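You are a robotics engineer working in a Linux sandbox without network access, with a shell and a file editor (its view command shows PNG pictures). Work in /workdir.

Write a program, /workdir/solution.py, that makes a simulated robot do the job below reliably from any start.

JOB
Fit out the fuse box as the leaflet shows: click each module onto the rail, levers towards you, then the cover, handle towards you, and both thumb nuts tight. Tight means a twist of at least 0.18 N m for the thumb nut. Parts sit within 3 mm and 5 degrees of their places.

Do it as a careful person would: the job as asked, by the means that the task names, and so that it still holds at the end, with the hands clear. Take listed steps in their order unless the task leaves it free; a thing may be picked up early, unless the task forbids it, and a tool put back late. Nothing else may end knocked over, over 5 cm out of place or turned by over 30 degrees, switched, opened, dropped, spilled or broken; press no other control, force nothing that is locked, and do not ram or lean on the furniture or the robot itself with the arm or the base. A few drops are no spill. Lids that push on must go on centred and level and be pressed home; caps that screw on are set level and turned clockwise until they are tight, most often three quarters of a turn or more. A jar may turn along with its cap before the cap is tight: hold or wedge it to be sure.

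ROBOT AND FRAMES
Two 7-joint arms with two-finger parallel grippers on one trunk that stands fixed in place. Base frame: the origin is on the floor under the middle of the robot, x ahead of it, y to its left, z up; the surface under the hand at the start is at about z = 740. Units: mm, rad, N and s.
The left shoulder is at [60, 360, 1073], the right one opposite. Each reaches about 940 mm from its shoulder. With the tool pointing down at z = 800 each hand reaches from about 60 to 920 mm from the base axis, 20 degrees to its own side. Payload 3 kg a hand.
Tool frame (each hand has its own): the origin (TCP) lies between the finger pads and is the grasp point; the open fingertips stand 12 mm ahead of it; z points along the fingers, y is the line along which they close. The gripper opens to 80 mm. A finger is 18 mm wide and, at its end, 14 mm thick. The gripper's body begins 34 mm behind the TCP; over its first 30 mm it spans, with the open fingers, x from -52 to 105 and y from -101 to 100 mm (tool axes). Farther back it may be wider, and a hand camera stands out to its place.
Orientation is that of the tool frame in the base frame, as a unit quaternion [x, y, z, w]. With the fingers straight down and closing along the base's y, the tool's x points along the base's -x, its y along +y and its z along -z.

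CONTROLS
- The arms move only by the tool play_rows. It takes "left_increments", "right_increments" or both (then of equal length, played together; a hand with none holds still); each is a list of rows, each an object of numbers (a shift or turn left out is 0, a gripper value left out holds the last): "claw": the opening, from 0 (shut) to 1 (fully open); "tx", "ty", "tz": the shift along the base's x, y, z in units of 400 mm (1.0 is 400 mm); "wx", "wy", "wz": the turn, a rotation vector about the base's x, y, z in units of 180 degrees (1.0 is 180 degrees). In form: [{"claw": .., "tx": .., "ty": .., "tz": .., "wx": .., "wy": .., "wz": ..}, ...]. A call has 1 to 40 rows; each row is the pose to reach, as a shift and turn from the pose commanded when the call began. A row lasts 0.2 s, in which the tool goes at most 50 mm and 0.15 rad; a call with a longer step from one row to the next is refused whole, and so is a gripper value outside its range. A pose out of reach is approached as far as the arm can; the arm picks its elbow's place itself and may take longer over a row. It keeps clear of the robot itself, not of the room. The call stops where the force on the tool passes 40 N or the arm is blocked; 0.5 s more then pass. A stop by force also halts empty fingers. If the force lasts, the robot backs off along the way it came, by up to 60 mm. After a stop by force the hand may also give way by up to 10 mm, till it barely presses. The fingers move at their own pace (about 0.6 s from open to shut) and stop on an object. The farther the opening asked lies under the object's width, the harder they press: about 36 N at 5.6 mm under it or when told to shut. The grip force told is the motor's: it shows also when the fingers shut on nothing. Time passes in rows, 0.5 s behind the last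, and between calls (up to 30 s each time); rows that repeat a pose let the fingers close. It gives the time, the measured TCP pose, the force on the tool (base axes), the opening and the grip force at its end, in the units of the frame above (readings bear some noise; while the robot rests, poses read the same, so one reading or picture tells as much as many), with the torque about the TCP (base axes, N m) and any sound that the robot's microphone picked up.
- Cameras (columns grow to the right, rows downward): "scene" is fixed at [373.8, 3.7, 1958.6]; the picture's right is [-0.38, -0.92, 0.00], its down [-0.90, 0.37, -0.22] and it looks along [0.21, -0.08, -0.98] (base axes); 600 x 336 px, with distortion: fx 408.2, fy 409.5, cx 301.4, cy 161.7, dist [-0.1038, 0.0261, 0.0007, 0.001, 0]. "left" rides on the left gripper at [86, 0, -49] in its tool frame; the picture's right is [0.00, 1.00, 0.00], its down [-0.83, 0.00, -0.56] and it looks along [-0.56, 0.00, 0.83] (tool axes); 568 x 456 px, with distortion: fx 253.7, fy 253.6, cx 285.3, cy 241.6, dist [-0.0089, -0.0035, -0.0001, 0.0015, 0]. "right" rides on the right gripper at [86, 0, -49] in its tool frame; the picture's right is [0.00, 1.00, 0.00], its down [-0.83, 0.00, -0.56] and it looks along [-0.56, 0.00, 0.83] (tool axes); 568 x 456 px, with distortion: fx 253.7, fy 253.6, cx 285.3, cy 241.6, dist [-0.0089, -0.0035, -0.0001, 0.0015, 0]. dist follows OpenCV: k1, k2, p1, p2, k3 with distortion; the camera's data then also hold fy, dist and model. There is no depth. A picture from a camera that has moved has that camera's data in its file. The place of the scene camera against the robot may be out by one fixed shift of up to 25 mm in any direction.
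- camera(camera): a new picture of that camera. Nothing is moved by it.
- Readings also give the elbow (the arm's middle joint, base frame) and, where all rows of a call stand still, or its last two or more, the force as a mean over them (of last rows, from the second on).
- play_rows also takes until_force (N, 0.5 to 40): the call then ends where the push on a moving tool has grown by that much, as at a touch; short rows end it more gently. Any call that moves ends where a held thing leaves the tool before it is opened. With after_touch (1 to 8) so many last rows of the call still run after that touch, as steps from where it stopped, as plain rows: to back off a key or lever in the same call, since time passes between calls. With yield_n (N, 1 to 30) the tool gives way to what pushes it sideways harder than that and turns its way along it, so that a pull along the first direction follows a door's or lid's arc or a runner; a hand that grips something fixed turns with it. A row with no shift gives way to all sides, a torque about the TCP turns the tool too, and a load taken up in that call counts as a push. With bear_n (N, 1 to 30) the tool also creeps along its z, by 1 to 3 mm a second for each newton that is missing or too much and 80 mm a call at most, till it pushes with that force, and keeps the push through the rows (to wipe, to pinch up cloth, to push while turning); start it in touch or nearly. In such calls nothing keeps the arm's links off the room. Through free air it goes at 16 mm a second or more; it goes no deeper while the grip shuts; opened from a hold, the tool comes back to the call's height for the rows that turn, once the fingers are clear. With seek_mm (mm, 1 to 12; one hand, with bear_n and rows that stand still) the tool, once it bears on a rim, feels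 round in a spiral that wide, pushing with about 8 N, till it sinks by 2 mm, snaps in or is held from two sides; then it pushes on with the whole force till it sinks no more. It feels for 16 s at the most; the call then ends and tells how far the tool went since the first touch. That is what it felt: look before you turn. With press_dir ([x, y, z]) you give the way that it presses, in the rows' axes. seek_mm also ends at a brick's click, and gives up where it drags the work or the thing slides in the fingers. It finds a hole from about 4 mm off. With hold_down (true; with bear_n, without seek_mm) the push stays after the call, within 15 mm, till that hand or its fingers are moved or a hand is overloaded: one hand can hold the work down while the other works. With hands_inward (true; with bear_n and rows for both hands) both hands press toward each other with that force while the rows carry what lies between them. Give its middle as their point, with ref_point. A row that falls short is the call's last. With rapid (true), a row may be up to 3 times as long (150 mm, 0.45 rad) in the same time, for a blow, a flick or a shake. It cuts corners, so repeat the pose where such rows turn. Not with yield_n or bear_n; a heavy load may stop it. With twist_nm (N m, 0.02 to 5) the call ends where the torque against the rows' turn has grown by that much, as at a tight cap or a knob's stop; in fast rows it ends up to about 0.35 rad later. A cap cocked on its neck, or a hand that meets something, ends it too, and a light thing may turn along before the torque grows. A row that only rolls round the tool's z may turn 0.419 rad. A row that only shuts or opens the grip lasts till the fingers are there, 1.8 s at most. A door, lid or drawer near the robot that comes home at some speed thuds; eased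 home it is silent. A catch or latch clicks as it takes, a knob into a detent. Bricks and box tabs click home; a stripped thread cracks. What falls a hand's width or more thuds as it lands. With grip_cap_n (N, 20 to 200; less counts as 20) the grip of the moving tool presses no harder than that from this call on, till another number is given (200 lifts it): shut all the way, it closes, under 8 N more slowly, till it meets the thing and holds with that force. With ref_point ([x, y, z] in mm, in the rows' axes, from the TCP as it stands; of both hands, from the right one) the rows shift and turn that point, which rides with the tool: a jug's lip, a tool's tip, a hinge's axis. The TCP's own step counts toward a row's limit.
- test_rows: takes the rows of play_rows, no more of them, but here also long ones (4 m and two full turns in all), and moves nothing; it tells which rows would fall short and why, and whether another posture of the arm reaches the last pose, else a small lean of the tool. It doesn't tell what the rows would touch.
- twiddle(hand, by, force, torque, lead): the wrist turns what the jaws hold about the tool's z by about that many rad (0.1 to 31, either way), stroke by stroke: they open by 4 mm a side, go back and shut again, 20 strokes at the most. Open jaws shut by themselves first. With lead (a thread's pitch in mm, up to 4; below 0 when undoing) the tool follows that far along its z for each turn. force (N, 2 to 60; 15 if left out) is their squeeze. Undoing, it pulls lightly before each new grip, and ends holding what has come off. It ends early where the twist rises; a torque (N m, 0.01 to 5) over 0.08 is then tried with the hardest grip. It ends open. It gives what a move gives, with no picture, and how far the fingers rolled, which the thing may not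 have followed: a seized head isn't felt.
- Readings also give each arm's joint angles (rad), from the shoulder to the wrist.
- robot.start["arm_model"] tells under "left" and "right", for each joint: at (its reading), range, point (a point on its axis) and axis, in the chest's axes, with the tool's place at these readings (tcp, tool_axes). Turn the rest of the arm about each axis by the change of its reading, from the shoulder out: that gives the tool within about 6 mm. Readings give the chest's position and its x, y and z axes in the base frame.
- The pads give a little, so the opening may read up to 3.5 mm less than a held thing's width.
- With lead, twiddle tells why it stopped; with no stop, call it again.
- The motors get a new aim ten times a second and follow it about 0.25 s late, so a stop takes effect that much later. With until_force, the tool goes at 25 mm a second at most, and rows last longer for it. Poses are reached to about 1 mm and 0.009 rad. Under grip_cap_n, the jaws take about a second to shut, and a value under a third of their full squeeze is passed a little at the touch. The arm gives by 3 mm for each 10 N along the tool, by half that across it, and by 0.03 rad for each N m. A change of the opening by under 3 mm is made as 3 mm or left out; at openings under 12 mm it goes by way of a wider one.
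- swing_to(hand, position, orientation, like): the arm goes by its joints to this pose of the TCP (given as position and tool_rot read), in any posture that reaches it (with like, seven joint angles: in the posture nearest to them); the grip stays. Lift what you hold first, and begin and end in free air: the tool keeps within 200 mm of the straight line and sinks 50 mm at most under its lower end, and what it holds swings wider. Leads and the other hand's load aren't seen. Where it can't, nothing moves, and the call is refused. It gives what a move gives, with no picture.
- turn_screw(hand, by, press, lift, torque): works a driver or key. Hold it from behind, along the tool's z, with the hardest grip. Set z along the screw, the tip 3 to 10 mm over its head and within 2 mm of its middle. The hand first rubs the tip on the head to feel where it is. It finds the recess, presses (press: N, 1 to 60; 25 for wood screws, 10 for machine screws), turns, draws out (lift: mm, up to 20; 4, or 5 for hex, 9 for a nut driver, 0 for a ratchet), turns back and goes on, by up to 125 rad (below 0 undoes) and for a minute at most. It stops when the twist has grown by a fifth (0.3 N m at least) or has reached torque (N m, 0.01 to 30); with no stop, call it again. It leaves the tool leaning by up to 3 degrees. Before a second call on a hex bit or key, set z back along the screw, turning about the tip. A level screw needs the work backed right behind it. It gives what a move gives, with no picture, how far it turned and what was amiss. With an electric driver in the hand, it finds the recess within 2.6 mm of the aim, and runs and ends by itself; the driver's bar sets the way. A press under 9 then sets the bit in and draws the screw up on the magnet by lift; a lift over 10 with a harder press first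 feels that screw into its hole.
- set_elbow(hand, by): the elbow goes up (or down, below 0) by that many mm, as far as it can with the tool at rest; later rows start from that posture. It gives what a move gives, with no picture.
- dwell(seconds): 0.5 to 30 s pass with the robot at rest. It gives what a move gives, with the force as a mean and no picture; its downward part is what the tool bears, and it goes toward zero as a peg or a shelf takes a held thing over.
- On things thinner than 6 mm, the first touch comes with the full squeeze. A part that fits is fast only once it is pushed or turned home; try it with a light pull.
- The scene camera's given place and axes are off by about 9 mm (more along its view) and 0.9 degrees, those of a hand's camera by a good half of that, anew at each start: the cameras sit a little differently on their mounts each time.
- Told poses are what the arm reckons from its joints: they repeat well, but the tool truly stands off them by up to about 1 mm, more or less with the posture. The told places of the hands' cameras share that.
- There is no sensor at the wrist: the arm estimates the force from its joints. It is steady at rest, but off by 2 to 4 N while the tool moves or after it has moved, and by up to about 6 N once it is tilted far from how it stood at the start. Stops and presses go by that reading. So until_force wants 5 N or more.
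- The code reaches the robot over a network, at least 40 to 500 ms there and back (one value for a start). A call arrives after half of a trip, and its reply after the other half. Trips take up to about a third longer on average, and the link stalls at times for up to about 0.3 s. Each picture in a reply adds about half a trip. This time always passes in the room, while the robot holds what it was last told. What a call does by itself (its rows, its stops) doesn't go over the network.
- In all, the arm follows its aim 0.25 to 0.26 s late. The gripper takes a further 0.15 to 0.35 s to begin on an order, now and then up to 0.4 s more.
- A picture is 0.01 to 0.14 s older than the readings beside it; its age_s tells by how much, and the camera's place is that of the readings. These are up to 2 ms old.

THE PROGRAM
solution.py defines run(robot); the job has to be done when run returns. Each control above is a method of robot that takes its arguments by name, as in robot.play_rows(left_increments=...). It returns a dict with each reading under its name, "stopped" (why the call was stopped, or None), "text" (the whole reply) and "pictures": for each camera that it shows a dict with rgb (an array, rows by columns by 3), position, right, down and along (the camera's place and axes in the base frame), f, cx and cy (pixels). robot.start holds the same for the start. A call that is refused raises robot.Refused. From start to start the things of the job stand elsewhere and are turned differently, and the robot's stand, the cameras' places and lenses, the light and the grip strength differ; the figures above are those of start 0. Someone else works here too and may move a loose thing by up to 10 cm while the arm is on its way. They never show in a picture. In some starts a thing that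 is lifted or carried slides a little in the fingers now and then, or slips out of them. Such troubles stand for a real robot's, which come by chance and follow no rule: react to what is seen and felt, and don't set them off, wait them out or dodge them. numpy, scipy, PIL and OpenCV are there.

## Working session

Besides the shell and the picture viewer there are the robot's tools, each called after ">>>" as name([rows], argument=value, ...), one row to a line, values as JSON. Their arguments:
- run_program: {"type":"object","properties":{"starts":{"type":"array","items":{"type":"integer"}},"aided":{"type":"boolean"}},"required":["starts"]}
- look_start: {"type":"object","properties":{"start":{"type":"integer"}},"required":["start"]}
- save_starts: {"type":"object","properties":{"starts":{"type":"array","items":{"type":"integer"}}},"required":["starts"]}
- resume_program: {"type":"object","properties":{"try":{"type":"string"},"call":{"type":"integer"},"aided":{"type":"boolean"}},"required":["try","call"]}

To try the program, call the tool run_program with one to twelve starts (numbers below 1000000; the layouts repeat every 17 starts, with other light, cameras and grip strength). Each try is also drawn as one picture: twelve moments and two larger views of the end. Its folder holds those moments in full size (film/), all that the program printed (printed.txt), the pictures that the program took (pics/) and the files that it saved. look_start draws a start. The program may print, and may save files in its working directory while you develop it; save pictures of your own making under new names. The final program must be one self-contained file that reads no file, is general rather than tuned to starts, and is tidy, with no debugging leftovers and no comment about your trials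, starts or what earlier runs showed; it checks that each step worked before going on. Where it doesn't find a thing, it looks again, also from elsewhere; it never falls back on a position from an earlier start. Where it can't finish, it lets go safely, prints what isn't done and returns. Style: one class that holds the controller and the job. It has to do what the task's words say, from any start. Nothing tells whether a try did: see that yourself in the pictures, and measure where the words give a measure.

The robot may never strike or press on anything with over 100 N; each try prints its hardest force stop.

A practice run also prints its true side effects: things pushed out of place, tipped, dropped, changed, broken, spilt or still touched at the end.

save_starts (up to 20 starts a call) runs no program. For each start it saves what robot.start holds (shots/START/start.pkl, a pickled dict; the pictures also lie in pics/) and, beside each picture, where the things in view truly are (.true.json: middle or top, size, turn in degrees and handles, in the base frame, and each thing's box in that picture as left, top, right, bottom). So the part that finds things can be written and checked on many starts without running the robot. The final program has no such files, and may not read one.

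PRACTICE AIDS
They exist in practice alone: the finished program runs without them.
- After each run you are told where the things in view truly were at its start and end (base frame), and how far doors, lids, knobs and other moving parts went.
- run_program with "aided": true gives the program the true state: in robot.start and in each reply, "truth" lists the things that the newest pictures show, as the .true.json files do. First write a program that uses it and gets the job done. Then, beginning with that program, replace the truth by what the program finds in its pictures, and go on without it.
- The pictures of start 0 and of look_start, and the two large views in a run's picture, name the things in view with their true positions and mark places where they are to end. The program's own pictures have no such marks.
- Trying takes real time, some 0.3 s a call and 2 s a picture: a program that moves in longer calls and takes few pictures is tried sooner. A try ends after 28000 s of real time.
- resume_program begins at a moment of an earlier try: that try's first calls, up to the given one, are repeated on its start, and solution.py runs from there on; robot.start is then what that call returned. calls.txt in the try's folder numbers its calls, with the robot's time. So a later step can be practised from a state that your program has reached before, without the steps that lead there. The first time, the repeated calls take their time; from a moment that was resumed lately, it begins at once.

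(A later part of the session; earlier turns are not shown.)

```bash
cd /workdir; cat src/a_head.py; cat mk.sh
```

```text
"""Fits out the fuse box: nine modules onto the rail, then the cover, then two thumb nuts.

Units are mm, N and degrees unless a name says otherwise. A pose is a 4 x 4 matrix in the
base frame. Every part is a small model of boxes and cylinders, found and measured in the
hand cameras' pictures; the same models keep the hands clear of what stands about.
"""
import functools
import itertools
from types import SimpleNamespace as Record

import cv2
import numpy as np
from numpy.linalg import inv, norm
from scipy.sparse.csgraph import dijkstra
from scipy.spatial.transform import Rotation

TABLE = 740.0
CRUISE = TABLE + 180  # height of the TCP while a hand travels
AHEAD, LEFT, UP = np.eye(3)
SIDE = {"left": 1, "right": -1}

# Where the hands stand to look over the bench: x, y, z, turn and outward lean.
STATIONS = {
    "right": [(480, -520, 1000, 0, 10), (730, -500, 1000, 0, 5), (720, -200, 1000, 0, 5), (620, -140, 980, -80, 10),
              (480, -160, 1000, 0, 15), (620, -170, 980, 90, 10), (620, -480, 980, 90, 0)],
    "left": [(480, 400, 1000, 0, 10), (740, 380, 1000, 0, 5), (720, 120, 1000, 0, 5), (620, 60, 980, 80, 10),
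             (480, 80, 1000, 0, 15), (620, 100, 980, -90, 10), (620, 400, 980, -90, 0)],
}

# Module: (place along the rail, thickness, middle of its pocket in the holder).
MODULES = {
    "black": (18, 17, (-58, 0)), "purple": (0, 17, (58, -22)), "blue": (-18, 17, (-58, -84)),
    "orange": (-36, 17, (-58, 84)), "yellow": (-54, 17, (58, 22)), "green": (-72, 17, (-58, 42)),
    "blank": (-90, 17, (-58, -42)), "grey": (45, 35, (58, 75)), "red": (81, 35, (58, -75)),
}
# Nut: place of its stud along the case.
NUTS = {"first nut": 140, "second nut": -140}
NUT_TORQUE = 0.28  # N m, a safe margin over what counts as tight

# Colour: log(R/G) and log(B/G) with their tolerances, and the range of log brightness against the bench's.
PALETTE = {
    "table": (-0.18, 0.11, -0.13, 0.11, -1.1, 1.0), "white": (0.0, 0.11, 0.0, 0.11, -0.8, 2.0),
    "black": (-0.03, 0.11, 0.05, 0.12, -4.0, -0.3), "wood": (0.16, 0.12, -0.29, 0.17, -1.0, 1.0),
    "steel": (0.03, 0.11, -0.02, 0.11, -0.8, 0.2), "grey": (-0.03, 0.10, 0.055, 0.07, -1.0, 0.3),
    "red": (1.15, 0.60, -0.07, 0.30, -2.0, 2.0), "purple": (0.45, 0.30, 0.68, 0.40, -2.0, 2.0),
    "blue": (-0.50, 0.35, 0.58, 0.30, -2.0, 2.0), "orange": (0.57, 0.22, -0.92, 0.55, -2.0, 2.0),
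    "yellow": (0.15, 0.20, -1.55, 0.85, -2.0, 2.0), "green": (-0.73, 0.35, -0.58, 0.30, -2.0, 2.0),
    "hole": (0.0, 0.15, 0.0, 0.15, -4.0, -0.6), "sheen": (-0.03, 0.11, 0.05, 0.12, -4.0, 0.3),
}
COLOURS = list(PALETTE)


# ---------------------------------------------------------------------------- geometry

def pose(x=0.0, y=0.0, z=0.0, yaw=0.0, pitch=0.0, roll=0.0):
    """The pose at (x, y, z), turned about z, then about its own y, then about its own x."""
    return frame(Rotation.from_euler("ZYX", [yaw, pitch, roll], degrees=True).as_matrix(), [x, y, z])


def frame(axes, origin):
    out = np.eye(4)
    out[:3, :3], out[:3, 3] = axes, origin
    return out


def carry(at, points):
    """Points of a thing that stands at this pose, in the frame that the pose is given in."""
    return np.asarray(points, float) @ at[:3, :3].T + at[:3, 3]


def nudged(at, shift, spin=(0, 0, 0)):
    """A pose shifted, and turned about its origin by a rotation vector (rad), in base axes."""
    return frame(Rotation.from_rotvec(spin).as_matrix() @ at[:3, :3], at[:3, 3] + shift)


def shifted(at, shifts):
    """A pose with each of these shifts."""
    poses = np.repeat(at[None], len(shifts), 0)
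    poses[:, :3, 3] += shifts
    return poses


def offset(at, start):
    """The shift and rotation vector (rad) that lead from one pose to another."""
    spin = Rotation.from_matrix(at[:3, :3] @ start[:3, :3].T).as_rotvec()
    return np.r_[at[:3, 3] - start[:3, 3], spin]


def similar(poses, at):
    """Which of these poses are within 25 mm and about 12 degrees of that one."""
    return (norm(poses[..., :3, 3] - at[:3, 3], axis=-1) < 25) & ((poses[..., :3, :3] * at[:3, :3]).sum((-1, -2)) > 2.96)


def heading(direction):
    return np.degrees(np.arctan2(direction[1], direction[0]))


def slant(direction):
    """Angle between a unit vector and straight up."""
    return np.degrees(np.arccos(np.clip(direction[2], -1, 1)))


def box(x, y, z, colour, form="box"):
    """A box between these bounds; a single number stands for plus and minus itself.
    It may instead be the cylinder inside them, or a bevel: a cap whose sides slope at 45 degrees."""
    spans = np.sort([s if np.ndim(s) else (-s, s) for s in (x, y, z)]).astype(float)
    return spans[:, 0], spans[:, 1], COLOURS.index(colour), form


def cylinder(x, y, radius, z, colour):
    return box((x - radius, x + radius), (y - radius, y + radius), z, colour, "cylinder")


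def shape(parts):
    low, high, colour, form = (np.array(column) for column in zip(*parts))
    bounds = np.array([low.min(0), high.max(0)])
    corners = np.array([c for a, b in zip(low, high) for c in itertools.product(*zip(a, b))])
    return Record(low=low, high=high, colour=colour, form=form, bounds=bounds, corners=corners,
                  middle=bounds.mean(0), radius=norm(bounds[1] - bounds[0]) / 2)


def spaced(length, step, margin):
    count = max(1, round((length - 2 * margin) / step))
    return (margin + (np.arange(count) + 0.5) * (length - 2 * margin) / count) / length


def edge_samples(model, step):
    """Points on a model's edges, and the edges' directions."""
    points, tangents = [], []
    for low, high, form in zip(model.low, model.high, model.form):
        if form == "bevel":
            low, high = low + (high - low)[2], high - (high - low)[2] * (AHEAD + LEFT)
        size = high - low
        ends = [(0, 1) if s > 0.3 else (1,) for s in size]
        if form == "cylinder":
            for angle, top in itertools.product(spaced(np.pi * size[0], min(step, size[0] / 3), 0) * 2 * np.pi, ends[2]):
                points.append(low + size * [0.5 + np.cos(angle) / 2, 0.5 + np.sin(angle) / 2, top])
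                tangents.append([-np.sin(angle), np.cos(angle), 0])
            continue
        for axis in np.flatnonzero(size > 4):
            for share in itertools.product(*[spaced(size[a], step, 1) if a == axis else ends[a] for a in range(3)]):
                points.append(low + size * share)
                tangents.append(np.eye(3)[axis])
    return np.array(points), np.array(tangents)


def skin_samples(model, step):
    """Points on a model's outside in random order, their normals and their colours.
    A normal's length is the point's weight: its area, with rare colours counting for more."""
    points, normals, colours = [], [], []
    for low, high, colour, curved in zip(model.low, model.high, model.colour, model.form == "cylinder"):
        size = high - low
        for axis, end in itertools.product(range(3), (0, 1)):
            shares = list(itertools.product(*[[end] if a == axis else spaced(size[a], step, 0) for a in range(3)]))
            area = size.prod() / size[axis] / len(shares)
            for share in np.array(shares, float):
                normal, outward = np.eye(3)[axis] * (2 * end - 1), np.r_[2 * share[:2] - 1, 0]
                if curved:
                    share[:2] = 0.5 + outward[:2] / max(1.15, 1.15 * norm(outward)) / 2
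                    normal = normal if axis == 2 else outward / norm(outward)
                point = low + size * share
                covered = ((point + 0.02 * normal > model.low) & (point + 0.02 * normal < model.high)).all(1).any()
                if area > step ** 2 / 6 and (curved or not covered):
                    points.append(point)
                    normals.append(normal * area)
                    colours.append(colour)
    normals, colours = np.array(normals), np.array(colours)
    areas = np.bincount(colours, norm(normals, axis=1))
    normals /= np.sqrt(areas[colours] * areas.sum())[:, None]
    order = np.random.default_rng(0).permutation(len(points))
    return np.array(points)[order], normals[order], colours[order]


def slabs(low, high, origin, scales):
    """Where rays (given by their components' reciprocals) enter and leave boxes, for each axis."""
    a, b = (np.ascontiguousarray((bound - origin).T, np.float32)[..., None] * scales[:, None] for bound in (low, high))
    return np.minimum(a, b), np.maximum(a, b)


def cast(model, origin, rays):
    """The rays that meet a model: their numbers, and each hit's distance in ray lengths, colour and face."""
    scales = np.ascontiguousarray(1 / np.where(rays == 0, 1e-9, rays).T, np.float32)
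    enter, leave = slabs(*model.bounds[:, None], origin, scales)
    near = np.flatnonzero(np.maximum(enter.max(0), 0) < leave.min(0))
    if not len(near):
        return near, near, near, near
    enter, leave = slabs(model.low, model.high, origin, scales.take(near, 1))
    flat = rays[near, :2]
    for i in np.flatnonzero(model.form == "cylinder"):
        radius = (model.high[i, 0] - model.low[i, 0]) / 2
        away = origin[:2] - model.low[i, :2] - radius
        a, b = (flat ** 2).sum(1) + 1e-9, flat @ away
        square = b * b - a * (away @ away - radius ** 2)
        root = np.sqrt(np.maximum(square, 0))
        enter[:2, i], leave[:2, i] = np.where(square > 0, (-b - root) / a, np.inf), (root - b) / a
    for i in np.flatnonzero(model.form == "bevel"):
        slopes = np.array([AHEAD, -AHEAD, LEFT, -LEFT]) + UP
        rates = slopes @ rays[near].T + 1e-9
        crossings = (np.r_[model.high[i, 0], -model.low[i, 0], model.high[i, 1], -model.low[i, 1]]
                     + model.low[i, 2] - slopes @ origin)[:, None] / rates
        enter[2, i] = np.maximum(enter[2, i], np.where(rates < 0, crossings, -np.inf).max(0))
        leave[2, i] = np.minimum(leave[2, i], np.where(rates > 0, crossings, np.inf).min(0))
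    hits = enter.max(0)
    hits[(hits > leave.min(0)) | (hits < 0)] = np.inf
    part, each = hits.argmin(0), np.arange(len(near))
    return near, hits[part, each], model.colour[part], enter[:, part, each].argmax(0)


def gap(model, at, other, other_at, shifts=((0, 0, 0),)):
    """A lower bound on the distance between two models, taken as boxes, with the first one
    at each of these shifts. Below 0 they overlap."""
    there = inv(at) @ other_at
    own, theirs = np.eye(3), there[:3, :3].T
    crossed = np.cross(own[:, None], theirs[None]).reshape(-1, 3)
    crossed = crossed[norm(crossed, axis=1) > 0.1]
    axes = np.vstack([own, theirs, crossed / norm(crossed, axis=1)[:, None]]).T
    middles = (model.low + model.high) / 2 @ axes, carry(there, (other.low + other.high) / 2) @ axes
    radii = (model.high - model.low) / 2 @ np.abs(axes), (other.high - other.low) / 2 @ np.abs(theirs @ axes)
    apart = (shifts @ at[:3, :3] @ axes)[:, None, None] + (middles[0][:, None] - middles[1])
    return (np.abs(apart) - (radii[0][:, None] + radii[1])).max(3).min((1, 2))


def underside(model, poses):
    """How high a model's lowest point is at each of these poses."""
    up = poses[..., 2, :3]
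    return poses[..., 2, 3] + (up @ (model.low + model.high).T - np.abs(up) @ (model.high - model.low).T).min(-1) / 2


# ------------------------------------------------------------------------------ models

def part_model(parts, step, anchor, anchor_colour, rests):
    """A model that can be looked for. The anchor is a point inside a patch of telling colour;
    rests are the ways in which the thing can lie."""
    model = shape(parts)
    model.edges, model.skin = edge_samples(model, step / 3), skin_samples(model, step)
    model.anchor, model.anchor_colour, model.rests = np.array(anchor, float), COLOURS.index(anchor_colour), rests
    return model


def module_model(name):
    """Origin under the middle, x along the length with the lever towards -x, z up."""
    half, colour = MODULES[name][1] / 2, "white" if name == "blank" else name
    parts = [box(40, half, (6, 46), "white"), box(22.5, half, (46, 66), colour), box(22.5, half, (66, 68), colour, "bevel")]
    for s in (1, -1):
        parts += [box((18 * s, 40 * s), half, (4, 9), "white"), box((20 * s, 39.9 * s), half - 3, (0, 9), "white")]
    if name != "blank":
        parts += [box((-15, -7.3), half - 1.8, (68, 75), colour), box((3, 18.5), half - 2, (68, 68.05), "white")]
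    rests = [pose(), pose(roll=90), pose(roll=-90), pose(pitch=90), pose(pitch=-90), pose(roll=180)]
    anchor = ((0, 0, 34), "white") if name in ("blank", "black", "grey") else ((-8, 0, 60), colour)
    return part_model(parts, 9, *anchor, rests)


def case_model():
    """Origin under the middle of the board, x away from the front, y along the rail."""
    parts = [box(92, 180, (0, 13), "wood"), box(72, 160, (13, 17.5), "white"), box(17.3, 111, (17.5, 25), "steel")]
    for s in (1, -1):
        parts += [box((69.3 * s, 72 * s), 160, (13, 65.5), "white"), box(72, (157.3 * s, 160 * s), (13, 65.5), "white"),
                  cylinder(0, 140 * s, 8, (17.5, 65.5), "white"), cylinder(0, 140 * s, 2.5, (65.5, 79), "steel"),
                  box((54, 66), (10 * s, 110 * s), (17.5, 35), "blue" if s > 0 else "green"),
                  box((56, 64), (13 * s, 107 * s), (35, 40), "wood")]
    for name, (y, thickness, _) in MODULES.items():
        half, colour = thickness / 2 - 2, "white" if name == "blank" else name
        parts += [box(9.7, (y - half, y + half), (25, 25.05), colour),
                  box((42.5, 51), (y - half, y + half), (17.5, 17.55), colour)]
    return part_model(parts, 16, (0, 81, 25), "red", [pose()])


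def cover_model():
    """Origin under the middle, axes as those of the case when it is on."""
    parts = [box((-58.5, -44.5), 40, (9, 29.5), "sheen")]
    for s in (1, -1):
        parts += [box((23.3 * s, 76.5 * s), 164.5, (6, 9), "white"), box(23.3, (100 * s, 164.5 * s), (6, 9), "white"),
                  box((73.5 * s, 76.5 * s), 164.5, (0, 6), "white"), box(76.5, (161.5 * s, 164.5 * s), (0, 6), "white"),
                  cylinder(0, 140 * s, 4, (9, 9.05), "hole")]
    return part_model(parts, 14, (50, 0, 8), "white", [pose()])


def holder_model():
    parts = [box(108, 103, (0, 6), "sheen")]
    for _, thickness, (x, y) in MODULES.values():
        half = thickness / 2 + 1
        for s in (1, -1):
            parts += [box((x - 44, x + 44), (y + half * s, y + (half + 3) * s), (6, 24), "sheen"),
                      box((x + 41 * s, x + 44 * s), (y - half, y + half), (6, 24), "sheen")]
    return part_model(parts, 18, (0, 0, 3), "sheen", [pose()])


@functools.cache
def hand_model(opening, margin=0.0, berth=0.0):
    """Fingers (grown by margin), body, camera and wrist (grown by berth), in the tool frame."""
    parts = [box(30, 103, (-126, -34), "white"), box((30, 108), 28, (-80, -34), "black"),
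             box((-52, -30), 25, (-95, -52), "white"), box(55, 55, (-165, -126), "white"), box(70, 70, (-280, -165), "white")]
    parts = [(low - berth, high + berth, *rest) for low, high, *rest in parts]
    for s in (1, -1):
        pad = opening / 2
        parts += [box(9 + margin, ((pad - margin) * s, (pad + 15 + margin) * s), (-7, 12 + margin), "black"),
                  box(10.5 + margin, ((pad + 2 - margin) * s, (pad + 21 + margin) * s), (-17, -7), "white"),
                  box(10.5 + margin, ((pad + 2 - margin) * s, (pad + 27 + margin) * s), (-34, -17), "white")]
    return shape(parts)


def nut_model():
    """Origin under the brass collar, z up."""
    parts = [cylinder(0, 0, 12.6, (3.5, 17), "sheen"), cylinder(0, 0, 8, (0, 3.5), "wood"),
             cylinder(0, 0, 3.1, (-0.05, 17.05), "hole")]
    model = part_model(parts, 5, (0, 0, 10), "sheen", [pose(), pose(roll=90), pose(roll=180)])
    model.skin = skin_samples(shape(parts[:1]), 5)
    return model


def leaflet_model():
    """A wedge, in the axes of its sloping face, with the origin in the middle of its front edge."""
    parts = [box((0, depth), 210, (0, height), "white") for depth, height in ((25, 306), (80, 235), (140, 160))]
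    model = part_model(parts, 30, (2, 0, 14), "white", [pose(pitch=30)])
    model.edges = edge_samples(shape([box((0, 0.1), 210, (0, 306), "white")]), 10)
    return model


MODELS = {**{name: module_model(name) for name in MODULES}, **{name: nut_model() for name in NUTS},
          "case": case_model(), "cover": cover_model(), "holder": holder_model(), "leaflet": leaflet_model()}

# Where each part belongs, against the case, and the turns after which it is the same as before.
HOMES = {**{name: pose(0, y, 19) for name, (y, _, _) in MODULES.items()}, "cover": pose(0, 0, 59.5),
         **{name: pose(0, y, 68.5) for name, y in NUTS.items()}}
ALIKE = {**{name: [pose()] for name in HOMES}, "blank": [pose(), pose(yaw=180)],
         **{name: [pose(yaw=yaw) for yaw in range(0, 360, 30)] for name in NUTS}}

# Where fingertips can press on a part to slide it, and the way that each such spot faces.
SPOTS = {**{name: [((0, s * thickness / 2, 26), s * LEFT) for s in (1, -1)] for name, (_, thickness, _) in MODULES.items()},
         **{name: [((0, 0, 17), UP)] for name in NUTS},
         "cover": [((x, y, 9), UP) for x, y in ((50, 0), (-50, 80), (-50, -80))]}


def misfit(name, at, other_at):
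    """How far the corners of a thing stand apart at two poses."""
    corners = MODELS[name].corners
    return norm(carry(at, corners) - carry(other_at, corners), axis=1).max()


# ------------------------------------------------------------------- grasps and postures

def pinches(name):
    """Ways to pinch a part: the point between the pads' middles, the closing line, the fingers' direction,
    the width, the play of the open fingers, a toll for awkwardness, and whether it can be fitted from there."""
    for degrees in (0, *range(12, 180, 13), *range(-12, -180, -13), 180):
        s, c = np.sin(np.radians(degrees)), np.cos(np.radians(degrees))
        pad = 9 * (abs(s) + abs(c))  # half the extent of a pad turned like this
        if name in MODULES:
            thickness = MODULES[name][1]
            for aside in (0, 3, -3, 5, -5):
                yield (0, aside, 49 + pad), AHEAD, (0, s, -c), 45, 13, abs(aside) / 50, abs(degrees) < 15 and abs(aside) < 4
            if 90 < abs(degrees) < 135:  # over the shoulder from behind, just under the side face
                yield (0, -np.sign(s) * (thickness / 2 - 3), 46 + (12 + 3 * abs(c)) / abs(s)), AHEAD, (0, s, -c), 45, 13, 1.5, False
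            for x, z in ((10, 58), (-10, 58), (28, 33), (-28, 33), (0, 28)):
                yield (x, 0, z), LEFT, (s, 0, -c), thickness, 9, 0.8, False
            for end, aside in itertools.product((1, -1), (0, 5, -5)):
                yield (end * (24.5 + pad), aside, 23), UP, (c, s, 0), 46, 13, 1.2, False
        elif name == "cover":
            for y in (0, 20, -20):
                yield (-51.5, y, 12 + pad), AHEAD, (0, s, -c), 14, 9, abs(y) / 20, abs(degrees) < 30
        else:
            for turn in (pose(yaw=yaw)[:3, :3] for yaw in range(0, 360, 30)):
                way = turn @ (s, 0, -c)
                yield 8.5 * UP - (3.2 + 7 * abs(s * c) / 0.5) * way, turn @ LEFT, way, 25, 15, 0, degrees == 0


@functools.cache
def grasps_of(name):
    """Those pinches that the open hand can make without touching the part, with its camera on either side."""
    grasps = []
    for point, closing, way, width, play, toll, final in pinches(name):
        for sign in (1, -1) if name not in NUTS else (1,):
            grip = frame(np.c_[np.cross(sign * closing, way), sign * closing, way], point - 3 * np.array(way))
            hand = hand_model(width + play, berth=2)
            if gap(hand, grip, MODELS[name], np.eye(4), np.outer((0, -15, -30), way)).min() > 1.5:
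                grasps.append(Record(grip=grip, width=width, opening=width + play, toll=toll, final=final))
    return grasps


def unit(vectors):
    return vectors / (norm(vectors, axis=-1, keepdims=True) + 1e-9)


def dot(a, b):
    return (a * b).sum(-1, keepdims=True)


def posture(hand, tools):
    """An arm, elbow up, at these tool poses: the wrist's distance from the shoulder, the bend of the wrist
    (below 0 it is bent backwards) and the last joint's angle from the middle of its range."""
    along = tools[..., :3, 2]
    flange = tools[..., :3, 3] - 207 * along - [60, 360 * SIDE[hand], 1073]
    forearm = unit(flange)
    outward = unit(forearm - dot(forearm, along) * along)
    for _ in range(3):
        wrist = flange - 88 * outward
        stretch = norm(wrist, axis=-1, keepdims=True)
        dip = np.arccos(np.clip((stretch ** 2 + 393 ** 2 - 327 ** 2) / (2 * 393 * stretch), -1, 1)) + 0.21
        forearm = np.cos(dip) * unit(wrist) + np.sin(dip) * unit(wrist[..., 2:] * wrist / stretch ** 2 - UP)
        across = unit(forearm - dot(forearm, along) * along)
        outward = np.where(dot(across, outward) < -0.5, -across, across)
    twist = np.arctan2(dot(tools[..., :3, 0], np.cross(along, outward)), -dot(tools[..., :3, 0], outward))
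    return (stretch[..., 0], np.degrees(np.arctan2(dot(forearm, outward), dot(forearm, along)))[..., 0],
            (SIDE[hand] * np.degrees(twist[..., 0]) + 45 + 180) % 360 - 180)


def lean_of(tools):
    return np.degrees(np.arccos(np.clip(-tools[..., 2, 2], -1, 1)))


def effort(hand, tools):
    """How awkward these tool poses are for an arm; endless where it can't take them."""
    stretch, bend, roll = posture(hand, tools)
    lean = lean_of(tools)
    from_other_arm = norm((tools[..., :2, 3] - 207 * tools[..., :2, 2]) - [60, -360 * SIDE[hand]], axis=-1)
    excesses = [lean / 50, (stretch - 660) / 32, (stretch - 700) / 6, (400 - stretch) / 80, (np.abs(roll) - 120) / 30,
                (15 - bend) / 15, (bend - 125) / 25, (300 - from_other_arm) / 35]
    cost = (np.maximum(excesses, 0) ** 2).sum(0)
    possible = (lean < 83) & (stretch < 717) & (stretch > 300) & (np.abs(roll) < 160) & (bend > -10) & (from_other_arm > 220)
    return np.where(possible, cost, np.inf)


def tightness(room):
    """A toll for a hand that has only this much room; endless where it would touch."""
    return np.where(room > 0.3, np.maximum(2.5 - room, 0) ** 2, np.inf)


def arm_of(start, hand):
    """The model of an arm that the robot tells at the start, and the pose of the chest that bears it."""
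    told = {key: np.array(value, float) for key, value in start["arm_model"][hand].items()}
    return Record(**told, chest=frame(np.transpose(start["chest axes"]), start["chest position"]))


def linkage(arm, angles):
    """For rows of joint angles (rad): the tool's poses, and for each joint a point on its axis and its direction."""
    at, points, axes = np.tile(arm.chest, (len(angles), 1, 1)), [], []
    for point, axis, turns in zip(arm.point, arm.axis, (angles - arm.at).T):
        points.append(at[:, :3] @ np.r_[point, 1])
        axes.append(at[:, :3, :3] @ axis)
        at[:, :3, :3] = at[:, :3, :3] @ Rotation.from_rotvec(np.outer(turns, axis)).as_matrix()
        at[:, :3, 3] = points[-1] - at[:, :3, :3] @ point
    return at @ frame(arm.tool_axes.T, arm.tcp), np.stack(points, 1), np.stack(axes, 1)


def solve_arm(arm, tool, angles):
    """Leads rows of joint angles to a tool pose, with the elbow up and the joints off their ends as far as
    that goes. Returns the angles and the strain that is left in them, endless where the pose isn't reached."""
    low, high = arm.range.T
    easy = low + [0.7, 0.5, -low[2], 0.7, 0.9, 0.9, 0.7], high - [0.7, 0.5, high[2], 0.4, 0.9, 0.6, 0.7]
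    for _ in range(40):
        tools, points, axes = linkage(arm, angles)
        turns = Rotation.from_matrix(tool[:3, :3] @ tools[:, :3, :3].transpose(0, 2, 1)).as_rotvec()
        miss = np.c_[tool[:3, 3] - tools[:, :3, 3], 300 * turns]
        rates = np.dstack([np.cross(axes, tools[:, None, :3, 3] - points), 300 * axes])
        excess = angles - np.clip(angles, *easy)
        stiffness = (excess != 0) * np.array([4, 4, 1, 4, 4, 4, 4])
        step = np.linalg.solve(rates @ rates.transpose(0, 2, 1) + np.eye(7) * (stiffness + 1)[:, None],
                               rates @ miss[..., None] - (stiffness * excess)[..., None])[..., 0]
        angles = angles + step / np.maximum(1, np.abs(step).max(1, keepdims=True) / 0.4)
        angles = np.clip(angles, low + [0.2, 0.15, 0.2, 0.45, 0.2, 0.2, 0.15], high - 0.15)
        if np.abs(step).max() < 0.005:
            break
    return angles, np.where(norm(miss, axis=1) < 3, (stiffness * excess ** 2).sum(1), np.inf)


def joints_along(arm, stops):
    """The easiest posture that gets along these tool poses: its joint angles at the first one, and its strain."""
    seeds = np.array([(0, 0.4, 0, 1.8, wrist, 1, roll) for wrist in (-1.5, 0, 1.5) for roll in (-2.6, -0.8, 1)])
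    angles, worst = solve_arm(arm, stops[-1], seeds)
    for tool in stops[-2::-1]:
        before, (angles, strain) = angles, solve_arm(arm, tool, angles)
        worst = np.where(np.abs(angles - before).max(1) < 1.5, np.maximum(worst, strain), np.inf)
    return angles[worst.argmin()], worst.min()


def course(stops, step, turn_step):
    """Tool poses that lead straight from stop to stop."""
    poses = []
    for start, end in itertools.pairwise(stops):
        change = offset(end, start).reshape(2, 3)
        count = int(np.ceil(max(*norm(change, axis=1) / [step, turn_step], 0.01)))
        poses += [nudged(start, *change * share / count) for share in range(1, count + 1)]
    return poses


def raised(tool):
    """A tool pose lifted to where the hand can travel, however it leans."""
    return nudged(tool, max(CRUISE - tool[2, 3], CRUISE - 60 - underside(hand_model(80), tool), 0) * UP)


def approach(tool):
    """The stops on the way down to a grasp."""
    return [raised(tool @ pose(z=-45)), tool @ pose(z=-45), tool]


def cheapest_chain(cost, is_home, direct):
    """The cheapest way to get a part from place 0 to a home, given the cost of each hold (columns) at each
    place (rows): as the (place, hold) pairs where it is taken and left. With direct it may go in one leg."""
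    ahead = np.where(is_home, 0, np.inf)
    for _ in range(3):
        held = (cost + ahead[:, None]).min(0)
        ahead = np.where(is_home, 0, (cost + held).min(1) + 2.5)
        ahead[0] = np.inf
    chain, place = [], 0
    while not is_home[place] and len(chain) < 10:
        legs = cost + np.where(is_home & (not direct and not chain), np.inf, ahead)[:, None]
        hold = (cost[place] + legs.min(0)).argmin()
        chain += [(place, hold), (legs[:, hold].argmin(), hold)]
        if np.isinf(cost[chain[-2]] + legs[chain[-1]]):
            return None
        place = chain[-1][0]
    return chain


class Setback(Exception):
    """A step didn't work out as it should have."""
#!/bin/sh
cd /workdir; cat src/a_head.py src/b_vision.py src/c_job.py src/debug.py "$@" > solution.py; python3 -m py_compile solution.py; rm -rf __pycache__
```

```bash
cd /workdir; cat src/b_vision.py; cat src/debug.py
```

```text
# ---------------------------------------------------------------------------- pictures

def project(lens, points):
    """Pixels (column, row) of points given in the camera's frame."""
    depth = np.maximum(points[..., 2], 1.0)
    x, y = points[..., 0] / depth, points[..., 1] / depth
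    k1, k2, p1, p2 = (float(k) for k in lens["dist"][:4])
    square = np.minimum(x * x + y * y, 4)
    gain = 1 + (k1 + k2 * square) * square
    return np.stack([lens["f"] * (x * gain + 2 * p1 * x * y + p2 * (square + 2 * x * x)) + lens["cx"],
                     lens["fy"] * (y * gain + 2 * p2 * x * y + p1 * (square + 2 * y * y)) + lens["cy"]], -1)


def coarse_rays(lens):
    """The rays, in the camera's frame, of every second pixel of every second row."""
    pixels = np.mgrid[:len(lens["rgb"]):2, :len(lens["rgb"][0]):2][::-1].reshape(2, -1).T.astype(float)
    matrix = np.array([[lens["f"], 0, lens["cx"]], [0, lens["fy"], lens["cy"]], [0, 0, 1]])
    flat = cv2.undistortPoints(pixels[:, None].copy(), matrix, np.array(lens["dist"], float))[:, 0]
    return np.c_[flat, np.ones(len(flat))]


def coarse_index(view, points):
    """Which of those coarse pixels show these points of the camera's frame, and whether any does."""
    rows, columns = view.image[::2, ::2].shape[:2]
    u, v = np.moveaxis(np.rint(project(view.lens, points) / 2).astype(int), -1, 0)
    inside = (u >= 0) & (u < columns) & (v >= 0) & (v < rows) & (points[..., 2] > 20)
    return (v * columns + u) * inside, inside


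def likeness(view, bench_colour):
    """How well each coarse pixel goes with each colour of the palette, from 0 to 1."""
    balance = 115 * np.array([0.82, 1, 0.87]) / bench_colour
    red, green, blue = np.log((view.image[::2, ::2].reshape(-1, 3) * balance + 8) / 123).T
    light = np.maximum(np.maximum(red, green), blue)
    out = []
    for a, a_span, b, b_span, darkest, brightest in PALETTE.values():
        hue = ((red - green - a) / a_span) ** 2 + ((blue - green - b) / b_span) ** 2
        hue = hue / (1 + 6 * np.maximum(-0.7 - light, 0) * (brightest < 0))  # the darkest pixels have no sure hue
        out.append(1 / (1 + hue ** 2) / (1 + np.exp(6 * np.maximum(darkest - light, light - brightest))))
    return np.array(out, np.float32)


def edge_maps(image):
    """For eight directions: how plain an edge across that direction lies within two pixels, from 0 to 1."""
    gain = np.sqrt(30 / (cv2.blur(image.mean(2), (7, 7)) + 15))
    dx, dy = (cv2.Sobel(image, cv2.CV_32F, *order) / 4 for order in ((1, 0), (0, 1)))
    slopes = np.array([norm(dx * np.cos(way) + dy * np.sin(way), axis=2) * gain for way in np.arange(8) * np.pi / 8])
    plain = np.clip(slopes / 10 - 0.3, 0, 1) * (slopes > 0.9 * slopes.max(0))
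    return np.array([cv2.GaussianBlur(cv2.dilate(each, np.ones((3, 3))), (0, 0), 0.8) for each in plain.astype(np.float32)])


def support(matches):
    """The share of a model's plainly visible edges that the pictures bear out."""
    hits = sum(np.sum(m.bold * (m.miss < m.allowed)) for m in matches)
    return hits / (sum(np.sum(m.bold) for m in matches) + 4)


def lowest(name, at):
    return underside(MODELS[name], at) if name != "leaflet" else at[2, 3]


def middle(name, at):
    return carry(at, MODELS[name].middle)


def levelled(at):
    """The pose with the axis that is nearest to upright made quite upright."""
    axis = at[:3, np.abs(at[2, :3]).argmax()]
    spin = np.cross(axis * np.sign(axis[2]), UP)
    return nudged(at, 0, spin * np.arcsin(norm(spin)) / (norm(spin) + 1e-12))


class FuseBoxJob:
    def __init__(self, robot):
        self.robot = robot
        self.readings = robot.start
        self.arms = {hand: arm_of(robot.start, hand) for hand in SIDE}
        self.random = np.random.default_rng(0)
        self.where = {}  # thing: its pose
        self.mount = {}  # hand: its camera's pose against the TCP and the camera's told axes
        self.bench_colour = {}  # hand: the bench as its camera shows it
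        self.bench = None  # outline of the bench top
        self.hand = None  # the hand at work; the other one waits aside
        self.load = None  # what that hand holds, and how
        self.fitted = {}  # part that is in its place: its pose against the case
        self.shunned = []  # hands and tool poses that didn't work out
        self.unsure = False  # whether a setback may have shifted things since the last survey

    # ------------------------------------------------------------------------- seeing

    def view_of(self, hand, picture, readings):
        axes = Rotation.from_matrix(np.c_[picture["right"], picture["down"], picture["along"]]).as_matrix()
        tool = frame(Rotation.from_quat(readings[hand + "_tool_rot"]).as_matrix(), readings[hand + "_position"])
        self.mount.setdefault(hand, frame(np.eye(3), (picture["position"] - tool[:3, 3]) @ axes))
        image = cv2.GaussianBlur(np.asarray(picture["rgb"], np.float32), (0, 0), 0.6)
        return Record(hand=hand, lens=picture, image=image, tool=tool, told=frame(axes, tool[:3, 3]), wobble=np.eye(4),
                      fingers=hand_model(float(readings[hand + "_grip_width"]), 1.5), rays=None, colours=None)

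    def eye(self, view):
        """The pose of the camera that took a view."""
        return view.told @ self.mount[view.hand] @ view.wobble

    def trace(self, view, rays):
        """What rays from a view's camera meet: distance in ray lengths, colour (-1: the hand) and face."""
        eye = self.eye(view)
        reach = (TABLE - 2 - eye[2, 3]) / np.minimum(rays @ eye[2, :3], -1e-3)
        colour, face = np.zeros(len(rays), int), np.zeros(len(rays), int)
        for name, at in list(self.where.items()) + [(None, view.tool)]:
            local = inv(at) @ eye
            which, far, tint, side = cast(MODELS[name] if name else view.fingers, local[:3, 3], rays @ local[:3, :3].T)
            nearer = far < reach[which]
            which = which[nearer]
            reach[which], colour[which], face[which] = far[nearer], tint[nearer] if name else -1, side[nearer]
        return reach, colour, face

    def room(self, model, at, names, shifts=((0, 0, 0),)):
        """The least gap between a model and the things named, up to 100, for each of these shifts of the model."""
        shifts = np.asarray(shifts, float)
        least = np.full(len(shifts), 100.0)
        for name in names:
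            other, other_at = MODELS[name], self.where[name]
            apart = norm(carry(at, model.middle) + shifts - middle(name, other_at), axis=1)
            near = apart - model.radius - other.radius < least
            if near.any():
                least[near] = np.minimum(least[near], gap(model, at, other, other_at, shifts[near]))
        return least

    def on_bench(self, points, margin=0.0):
        """Whether points lie over the bench top, at least this far from its edge."""
        along = np.roll(self.bench, -1, 0) - self.bench
        inward = along[:, ::-1] * [-1, 1] / norm(along, axis=1)[:, None]
        return (np.asarray(points)[..., :2] @ inward.T - (self.bench * inward).sum(1) > margin).all(-1)

    def learn_bench(self, views):
        """Takes the bench's colour in each camera, and its outline, from the first views."""
        cells = np.mgrid[150:1300:10, -1100:1100:10, TABLE:TABLE + 1][..., 0].transpose(1, 2, 0)
        ahead = (np.abs(cells[..., 0] - 600) < 250) & (np.abs(cells[..., 1]) < 500)
        shown = [coarse_index(view, carry(inv(self.eye(view)), cells)) for view in views]
        for hand in SIDE:
            pixels = np.vstack([view.image[::2, ::2].reshape(-1, 3)[index[inside & ahead]]
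                                for view, (index, inside) in zip(views, shown) if view.hand == hand])
            tint = np.log(pixels + 8) @ [-1, 2, -1]
            self.bench_colour[hand] = np.median(pixels[(tint > np.percentile(tint, 60)) & (tint < np.percentile(tint, 90))], 0)
        votes = sum((likeness(view, self.bench_colour[view.hand])[0][index] - 0.4) * inside
                    for view, (index, inside) in zip(views, shown))
        top = cv2.morphologyEx((votes > 0.2).astype(np.uint8), cv2.MORPH_OPEN, np.ones((5, 5), np.uint8))
        hull = cv2.convexHull(cells[top > 0][:, :2].astype(np.float32))
        self.bench = cv2.approxPolyDP(hull, 8, True)[:, 0].astype(float)

    def match_edges(self, view, name, span):
        """Pairs a thing's visible edges with the nearest edges of the picture, up to span pixels off."""
        points, tangents = MODELS[name].edges
        local = inv(self.eye(view)) @ self.where[name]
        seen = carry(local, points)
        pixels = project(view.lens, seen)
        along = project(view.lens, carry(local, points + tangents)) - pixels
        scale = seen[:, 2] / view.lens["f"]
        keep = np.flatnonzero((scale > 0.1) & (norm(along, axis=1) * scale > 0.25) & (pixels > 6).all(1)
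                              & (pixels < np.array(view.image.shape[1::-1]) - 7).all(1))
        if len(keep) < 5:
            return None
        along = along / (norm(along, axis=1)[:, None] + 1e-9)
        across = along[:, ::-1] * [-1, 1]
        beside = np.c_[across * scale[:, None], np.zeros(len(seen))][keep]
        rays = seen[keep] + np.array([-2.2, -0.4, 0.4, 2.2])[:, None, None] * beside
        reach, colour, face = (a.reshape(4, -1) for a in self.trace(view, rays.reshape(-1, 3)))
        surface = colour * 3 + face
        clean = ((np.abs(reach[1:3].min(0) - 1) * norm(seen[keep], axis=1) < 2.5) & (colour >= 0).all(0)
                 & (surface[0] == surface[1]) & (surface[1] != surface[2]) & (surface[2] == surface[3]))
        keep, bold = keep[clean], (colour[1] != colour[2])[clean]
        if not len(keep):
            return None
        pixels, along, across = pixels[keep], along[keep], across[keep]
        steps = np.arange(-span - 1.25, span + 1.3, 0.25)
        line = pixels[:, None] + steps[:, None] * across[:, None]
        profile = sum(cv2.remap(view.image, (line + k * along[:, None]).astype(np.float32), None, cv2.INTER_LINEAR,
                                borderMode=cv2.BORDER_REPLICATE) for k in (-1, 0, 1)) / 3
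        slope = norm(profile[:, 8:] - profile[:, :-8], axis=2) * np.sqrt(30 / (profile.mean((1, 2)) + 15))[:, None]
        before, at, after, steps = slope[:, :-2], slope[:, 1:-1], slope[:, 2:], steps[5:-5]
        merit = ((at >= before) & (at > after) & (at > 4)) * np.minimum(at, 25) * np.exp(-(steps / span) ** 2)
        best = np.arange(len(keep)), merit.argmax(1)
        bend = np.minimum(before[best] - 2 * at[best] + after[best], -1e-6)
        miss = steps[best[1]] + np.clip((before[best] - after[best]) / bend / 8, -0.25, 0.25)
        weight = (merit[best] > 0) * np.minimum(at[best], 20) / 20
        return Record(view=view, name=name, points=points[keep], target=pixels + miss[:, None] * across, across=across,
                      weight=weight, bold=bold, miss=np.where(weight > 0, np.abs(miss), np.inf), allowed=0.8 + 0.3 / scale[keep])

    def adjust(self, matches, priors, scale):
        """Least squares on edge matches, in which misses of well over scale pixels count for little.

        priors maps what is free to (expected pose, axes, six deviations along and about them): a thing
        by its name, a camera's mount by its hand, and the arm's own error in one view by that view's id."""
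        slots = {key: slice(6 * i, 6 * i + 6) for i, key in enumerate(priors)}
        views = {id(m.view): m.view for m in matches}
        for _ in range(4):
            normal, gradient = np.zeros((6 * len(slots),) * 2), np.zeros(6 * len(slots))
            for m in matches:
                eye, at = self.eye(m.view), self.where[m.name]
                seen = carry(inv(eye) @ at, m.points)
                error = ((project(m.view.lens, seen) - m.target) * m.across).sum(1)
                pull = np.c_[m.across, -(m.across * seen[:, :2]).sum(1) / seen[:, 2]] * (m.view.lens["f"] / seen[:, 2:])
                push = pull @ eye[:3, :3].T
                by_camera = -np.c_[pull, np.cross(seen, pull)]
                by_thing = np.c_[push, np.cross(m.points @ at[:3, :3].T, push)]
                blocks = [(slots[key], rows) for key, rows in
                          ((m.name, by_thing), (m.view.hand, by_camera), (id(m.view), by_camera)) if key in slots]
                weight = m.weight ** 2 / (1 + (error / scale) ** 2)
                for a, rows in blocks:
                    gradient[a] += rows.T @ (weight * error)
                    for b, columns in blocks:
                        normal[a, b] += (rows.T * weight) @ columns
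            current = {**self.where, **self.mount, **{key: view.wobble for key, view in views.items()}}
            for key, (expected, axes, deviations) in priors.items():
                root = np.kron(np.eye(2), axes.T) / np.array(deviations)[:, None]
                normal[slots[key], slots[key]] += root.T @ root
                gradient[slots[key]] += root.T @ root @ offset(current.get(key, expected), expected)
            step = -np.linalg.solve(normal, gradient)
            for key, slot in slots.items():
                moved = nudged(current.get(key, np.eye(4)), step[slot][:3], step[slot][3:])
                if key in views:
                    views[key].wobble = moved
                elif key in SIDE:
                    self.mount[key] = moved
                elif key in MODELS:
                    self.where[key] = moved

    def fit(self, views, priors, spans=(4, 3, 2)):
        """Fits whatever priors name to the edges in these views; returns the last matches."""
        for span in spans:
            matches = [m for view in views for name in priors if name in MODELS
                       for m in [self.match_edges(view, name, span)] if m]
            self.adjust(matches, priors, span / 4)
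        return matches

    def loosely(self, name):
        """The prior of a thing that may lie in any way."""
        return self.where[name], np.eye(3), [5, 5, 5, 0.15, 0.15, 0.15]

    def resting(self, name, slack=0.1):
        """The prior of a thing that may have shifted, but lies as level and as high as it did."""
        return self.where[name], np.eye(3), [5, 5, slack, slack / 50, slack / 50, 0.15]

    def evidence(self, view):
        """What each colour would explain of a view beyond the things known, and how far off those are."""
        if view.rays is None:
            view.rays, view.colours = coarse_rays(view.lens), likeness(view, self.bench_colour[view.hand])
        eye = self.eye(view)
        reach, colour, _ = self.trace(view, view.rays)
        beyond = (colour == 0) & ~self.on_bench(carry(eye, view.rays * reach[:, None]), 8)
        known = np.where(beyond, view.colours.max(0), view.colours[colour, np.arange(len(colour))])
        return Record(view=view, gain=2 * (view.colours - np.maximum(known, 0.5)), reach=reach.astype(np.float32))

    def appeal(self, name, poses, evidence, count):
        """How much of a thing's skin, at each of these poses, the pictures' colours speak for."""
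        points, normals, colours = (a[:count] for a in MODELS[name].skin)
        total, shown = np.zeros(len(poses)), np.full(len(poses), 0.5)
        points, normals = points.astype(np.float32), normals.astype(np.float32)
        for each in evidence:
            local = (inv(self.eye(each.view)) @ poses).astype(np.float32)
            some = np.flatnonzero(coarse_index(each.view, local[:, :3, :3] @ MODELS[name].middle + local[:, :3, 3])[1]
                                  | (name not in MODULES))
            axes, origin = local[some, :3, :3], local[some, :3, 3]
            seen = points @ axes.transpose(0, 2, 1) + origin[:, None]
            facing = -(np.einsum("nij,ni->nj", axes, origin) @ normals.T + (normals * points).sum(1))
            index, inside = coarse_index(each.view, seen)
            distance = norm(axes @ MODELS[name].middle + origin, axis=1)
            trust = np.minimum(1, (300 / distance) ** 2)
            weight = np.maximum(facing, 0) * inside * (trust / distance)[:, None]
            total[some] += (weight * (seen[..., 2] < each.reach[index] + 4) * each.gain[colours, index]).sum(1)
            shown[some] += inside.mean(1) * trust
        return total / shown / (norm(normals, axis=1).sum() / 4)

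    def polish(self, name, at, evidence, spread):
        """Climbs from a pose to where the colours fit best, by random trials that narrow down."""
        centred = frame(np.eye(3), MODELS[name].middle)
        for narrowing in 0.82 ** np.arange(9):
            steps = self.random.normal(size=(90, 6)) * spread * narrowing
            poses = np.repeat((at @ centred)[None], len(steps), 0)
            poses[:, :3, :3] = Rotation.from_rotvec(steps[:, 3:]).as_matrix() @ at[:3, :3]
            poses[:, :3, 3] += steps[:, :3]
            best = steps[np.argsort(-self.appeal(name, poses @ inv(centred), evidence, 400))[:8]].mean(0)
            at = nudged(at @ centred, best[:3], best[3:]) @ inv(centred)
        return at

    def proposals(self, name, evidence, near, levels, rests):
        """Rough poses of a thing, the likeliest first, each unlike the ones before it."""
        model = MODELS[name]
        cells = np.mgrid[200:1200:7, -1000:1000:7].reshape(2, -1).T
        cells = cells[self.on_bench(cells) & (True if near is None else norm(cells - near[:2], axis=1) < 220)]
        turns = np.array([pose(yaw=yaw) for yaw in range(0, 360, 40 if name in NUTS else 15)])
        starts, gains = [], []
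        for rest, level in itertools.product(rests, levels):
            height = TABLE + level - lowest(name, rest) + carry(rest, model.anchor)[2]
            spots = np.c_[cells, np.full(len(cells), height)]
            total, shown = 0, 0.5
            for each in evidence:
                seen = carry(inv(self.eye(each.view)), spots)
                index, inside = coarse_index(each.view, seen)
                inside &= seen[:, 2] < each.reach[index] + 15
                total, shown = total + inside * np.maximum(each.gain[model.anchor_colour, index], -0.5), shown + inside
            gain = total / shown
            for i in np.argsort(-gain)[:900]:
                starts.append(frame(rest[:3, :3], spots[i] - carry(rest, model.anchor)))
                gains.append(gain[i])
        likely = np.flatnonzero(np.array(gains) > 0.5 * max(gains, default=0))
        if not len(likely):
            return
        starts = np.array(starts)[self.random.permutation(likely)[:900]]
        anchors = starts[:, :3, :3] @ model.anchor + starts[:, :3, 3]
        poses = np.repeat(starts[:, None], len(turns), 1)
        poses[..., :3, :3] = turns[:, :3, :3] @ poses[..., :3, :3]
        poses[..., :3, 3] = anchors[:, None] - poses[..., :3, :3] @ model.anchor
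        poses = poses.reshape(-1, 4, 4)
        for count, kept in ((40, 1500), (400, 400)):
            poses = poses[np.argsort(-self.appeal(name, poses, evidence, count))[:kept]]
        taken = []
        while len(poses):
            yield poses[0]
            taken.append(middle(name, poses[0]))
            places = poses[:, :3] @ np.r_[model.middle, 1]
            along, _, upright = (poses[:, :3, :3] * poses[0, :3, :3]).sum(1).T
            turned = (upright < 0.8) | (name not in NUTS) & ((np.abs(along) if name in MODULES else along) < 0.8)
            crowded = (norm(places[:, None] - taken, axis=2) < 45).sum(1) >= 4
            poses = poses[(turned | (norm(places - taken[-1], axis=1) > 20)) & ~crowded]

    def settle(self, name, views):
        """Fits a thing freely; if it then lies nearly flat, fits it as lying quite flat. Returns the support."""
        if name in ("leaflet", "holder", "case"):
            at, spans = self.where[name], (20, 20, 12, 6, 3, 2) if name == "leaflet" else (6, 4, 3, 2)
            self.where[name] = pose(*at[:2, 3], TABLE, heading(at[:3, 0])) @ MODELS[name].rests[0]
            return support(self.fit(views, {name: self.resting(name)}, spans))
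        matches = self.fit(views, {name: self.loosely(name)}, (4, 3, 2, 2))
        flat = levelled(self.where[name])
        if norm(offset(flat, self.where[name])[3:]) < (1.0 if name in NUTS else 0.045):
            height = lowest(name, flat) - TABLE
            self.where[name] = nudged(flat, -height * UP * (abs(height) < 3))
            matches = self.fit(views, {name: self.resting(name, 0.1 if abs(height) < 3 else 0.3)}, (2, 2))
        return support(matches)

    def mistaken(self, name, at, evidence):
        """Whether a part at this pose would lie inside something or in the air, or looks more like another one."""
        room = {other: self.room(MODELS[name], at, [other])[0] for other in self.where}
        inside = any(room[other] < -6 for other in room if other != "holder")
        afloat = lowest(name, at) > TABLE + 8 and min(room.values(), default=np.inf) > 4
        rivals = [other for other in MODULES if name in MODULES and other not in (name, "blank", *self.where)
                  and MODULES[other][1] == MODULES[name][1]]
        own, *theirs = (self.appeal(each, at[None], evidence, 2000)[0] for each in (name, *rivals))
        return inside or afloat or max(theirs, default=own) > own + 0.1

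    def judge(self, name, evidence):
        """Settles a thing as it is noted, a module also with its lever the other way; keeps the better."""
        edges = self.settle(name, [each.view for each in evidence])
        ways = [self.where[name]] + ([self.where[name] @ pose(yaw=180)] if name in MODULES and name != "blank" else [])
        colours = self.appeal(name, np.array(ways), evidence, 2000)
        if colours.argmax():
            self.where[name] = ways[1]
            edges = self.settle(name, [each.view for each in evidence])
        at = self.where.pop(name)
        return Record(at=at, edges=edges, colours=colours.max(), mistaken=name in HOMES and self.mistaken(name, at, evidence))

    def hints(self, name):
        """Poses of a thing that follow from other things: modules in their pockets, and the holder round them."""
        if name in MODULES and "holder" in self.where:
            return [self.where["holder"] @ pose(*MODULES[name][2], 6)]
        standing = [other for other in MODULES if other in self.where and slant(self.where[other][:3, 2]) < 5
                    and abs(self.where[other][2, 3] - TABLE - 6) < 3]
        guesses = [levelled(self.where[other]) @ inv(pose(*MODULES[other][2])) for other in standing[:3] if name == "holder"]
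        return [nudged(at, (TABLE - at[2, 3]) * UP) for at in guesses]

    def candidates(self, name, evidence, near, levels, hints):
        """Yields judged poses of a thing: first the hints, then what the colours suggest."""
        model = MODELS[name]
        tilt = 0.1 if name in MODULES else 0.0
        spread = [7, 7, 30 * tilt, tilt, tilt, 0.12] if name != "leaflet" else [10, 40, 0, 0, 0, 0.05]
        groups = [] if not levels else [model.rests[:1], model.rests[1:]] if name in NUTS else [model.rests]
        proposed = (at for rests in groups for at in itertools.islice(self.proposals(name, evidence, near, levels, rests), 8))
        for count, rough in enumerate(itertools.chain(hints, proposed)):
            corners = carry(rough, model.corners)
            close = sorted(evidence, key=lambda each: norm(self.eye(each.view)[:3, 3] - corners.mean(0)))
            close = [each for each in close if coarse_index(each.view, carry(inv(self.eye(each.view)), corners))[1].mean() > 0.3][:6]
            self.where[name] = rough if count < len(hints) else self.polish(name, rough, close, spread)
            yield self.judge(name, close)

    def search(self, name, views, hints=(), near=None, levels=(0,)):
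        """Looks for a thing in these views: at the hinted poses, then resting at these heights over the bench,
        anywhere or near a point. Notes its pose and returns whether it is there."""
        self.where.pop(name, None)
        hints = [*hints, *self.hints(name)]
        least_edges, least_colours = (0.2 if name == "holder" else 0.68 if name in NUTS else 0.55), (0.18 if name in NUTS else 0.02)
        best, merit = None, least_edges + 0.15
        for count, each in enumerate(self.candidates(name, [self.evidence(view) for view in views], near, levels, hints)):
            if DEBUG > 1: f = each; print("      cand", name, round(f.edges, 2), round(f.colours, 2), f.mistaken, f.at[:3, 3], f.at[2, :3], round(heading(f.at[:3, 0])))
            hinted = count < len(hints)
            score = each.edges + each.colours / 2 + 0.05 * hinted
            coloured = each.colours > (-0.3 if hinted and each.edges > 0.75 else least_colours)
            if coloured and not each.mistaken and each.edges > least_edges and score > merit:
                best, merit = each, score
            if best and best.edges > 0.7 and merit > 0.9 and count != len(hints):
                break
        if best:
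            if DEBUG: print("    found", name, round(best.edges, 2), round(best.colours, 2), best.at[:3, 3].round(1), best.at[2, :3].round(2), round(heading(best.at[:3, 0])), "of", count + 1)
            self.where[name] = best.at
        return bool(best)

    def calibrate(self, views):
        """Finds the case in each view by itself, then the camera mounts with which all views agree."""
        evidence = [self.evidence(view) for view in views]
        rough = next(self.proposals("case", evidence, None, (0,), MODELS["case"].rests), None)
        if rough is None:
            return False
        rough = self.polish("case", rough, evidence, [8, 8, 0, 0, 0, 0.1])
        matches = []
        for each in evidence:
            if coarse_index(each.view, carry(inv(self.eye(each.view)) @ rough, MODELS["case"].corners))[1].mean() > 0.4:
                self.where["case"] = self.polish("case", rough, [each], [6, 6, 5, 0, 0, 0.02])
                own = self.fit([each.view], {"case": (self.where["case"], np.eye(3), [5, 5, 5, 0.01, 0.01, 0.05])}, (6, 4, 3, 2))
                if DEBUG: print("   cal", each.view.hand, round(support(own), 2), self.where["case"][:3, 3])
                matches += own if support(own) > 0.6 else []
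        self.where["case"] = rough
        priors = {"case": self.resting("case"), **self.mount_priors()}
        for scale in (30, 3, 1):
            self.adjust(matches, priors, scale)
        matches = self.fit(views, priors, (3, 2))
        if all(support([m for m in matches if m.view.hand == hand]) > 0.55 for hand in SIDE):
            return True
        del self.where["case"]
        return False

    def mount_priors(self):
        return {hand: (at, np.eye(3), [10, 10, 10, 0.02, 0.02, 0.02]) for hand, at in self.mount.items()}

    def refine_mounts(self, views):
        """Fits the mounts once more, together with all that is known and each view's small error of the arm."""
        priors = {name: self.resting(name, 0.05 if abs(lowest(name, at) - TABLE) < 0.5 else 1.0)
                  for name, at in self.where.items() if name in (*MODULES, "case", "cover")}
        priors.update({id(view): (np.eye(4), np.eye(3), [0.08] * 3 + [0.0002] * 3) for view in views})
        self.fit(views, {**priors, **self.mount_priors()}, (3, 2, 2))


DEBUG = 1
import pickle as _pickle, time as _time
np.set_printoptions(precision=2, suppress=True, linewidth=200)
_n = [0]


def dump(job, view):
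    _n[0] += 1
    lens = {k: v for k, v in view.lens.items() if k != "rgb"}
    png = cv2.imencode(".png", np.asarray(view.lens["rgb"]))[1]
    state = {k: v for k, v in job.readings.items() if k.startswith(("left", "right", "time"))}
    _pickle.dump(dict(lens=lens, png=png, hand=view.hand, state=state, where=dict(job.where), mount=dict(job.mount), bench=job.bench,
                      bench_colour=job.bench_colour, load=job.load and dict(vars(job.load)), fitted=dict(job.fitted), truth=job.readings.get("truth")),
                 open(f"v{_n[0]:03d}.pkl", "wb"))
    print(f"  [v{_n[0]:03d}]", view.hand, view.tool[:3, 3], "t", job.readings["time_s"], "cpu", round(_time.process_time()))


def trace_move(job, target, options):
    r = job.readings
    extra = [l[:160] for l in r["text"].split("\n") if not l.startswith(("left_", "right_", "chest", "time_s", "truth", "stops so far", "left joints", "right joints"))]
    miss = offset(job.tool(), target) * [1, 1, 1, 57.3, 57.3, 57.3]
    print("      >", job.hand[0], target[:3, 3].round(1), "miss", miss.round(1), "F", job.reading("force"), "w", job.reading("grip_width"), options or "", *extra)


def trace_plan(job, name, chain, places, holds, tools, cost, count):
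    print("  plan", name, "weighed", count, "cpu", round(_time.process_time()))
    for place, hold in chain:
        hand, g = holds[hold]
        t = tools[place, hold]
        print("     ", place, hand, "part", places[place][:3, 3].round(), places[place][2, :3].round(1), "grip", g.grip[:3, 3].round(1), "w", g.width, "lean", round(float(lean_of(t))),
              "yaw", round(heading(t[:3, 1]) - 90), "posture", np.round(posture(hand, t)), "cost", round(cost[place, hold], 2))
```

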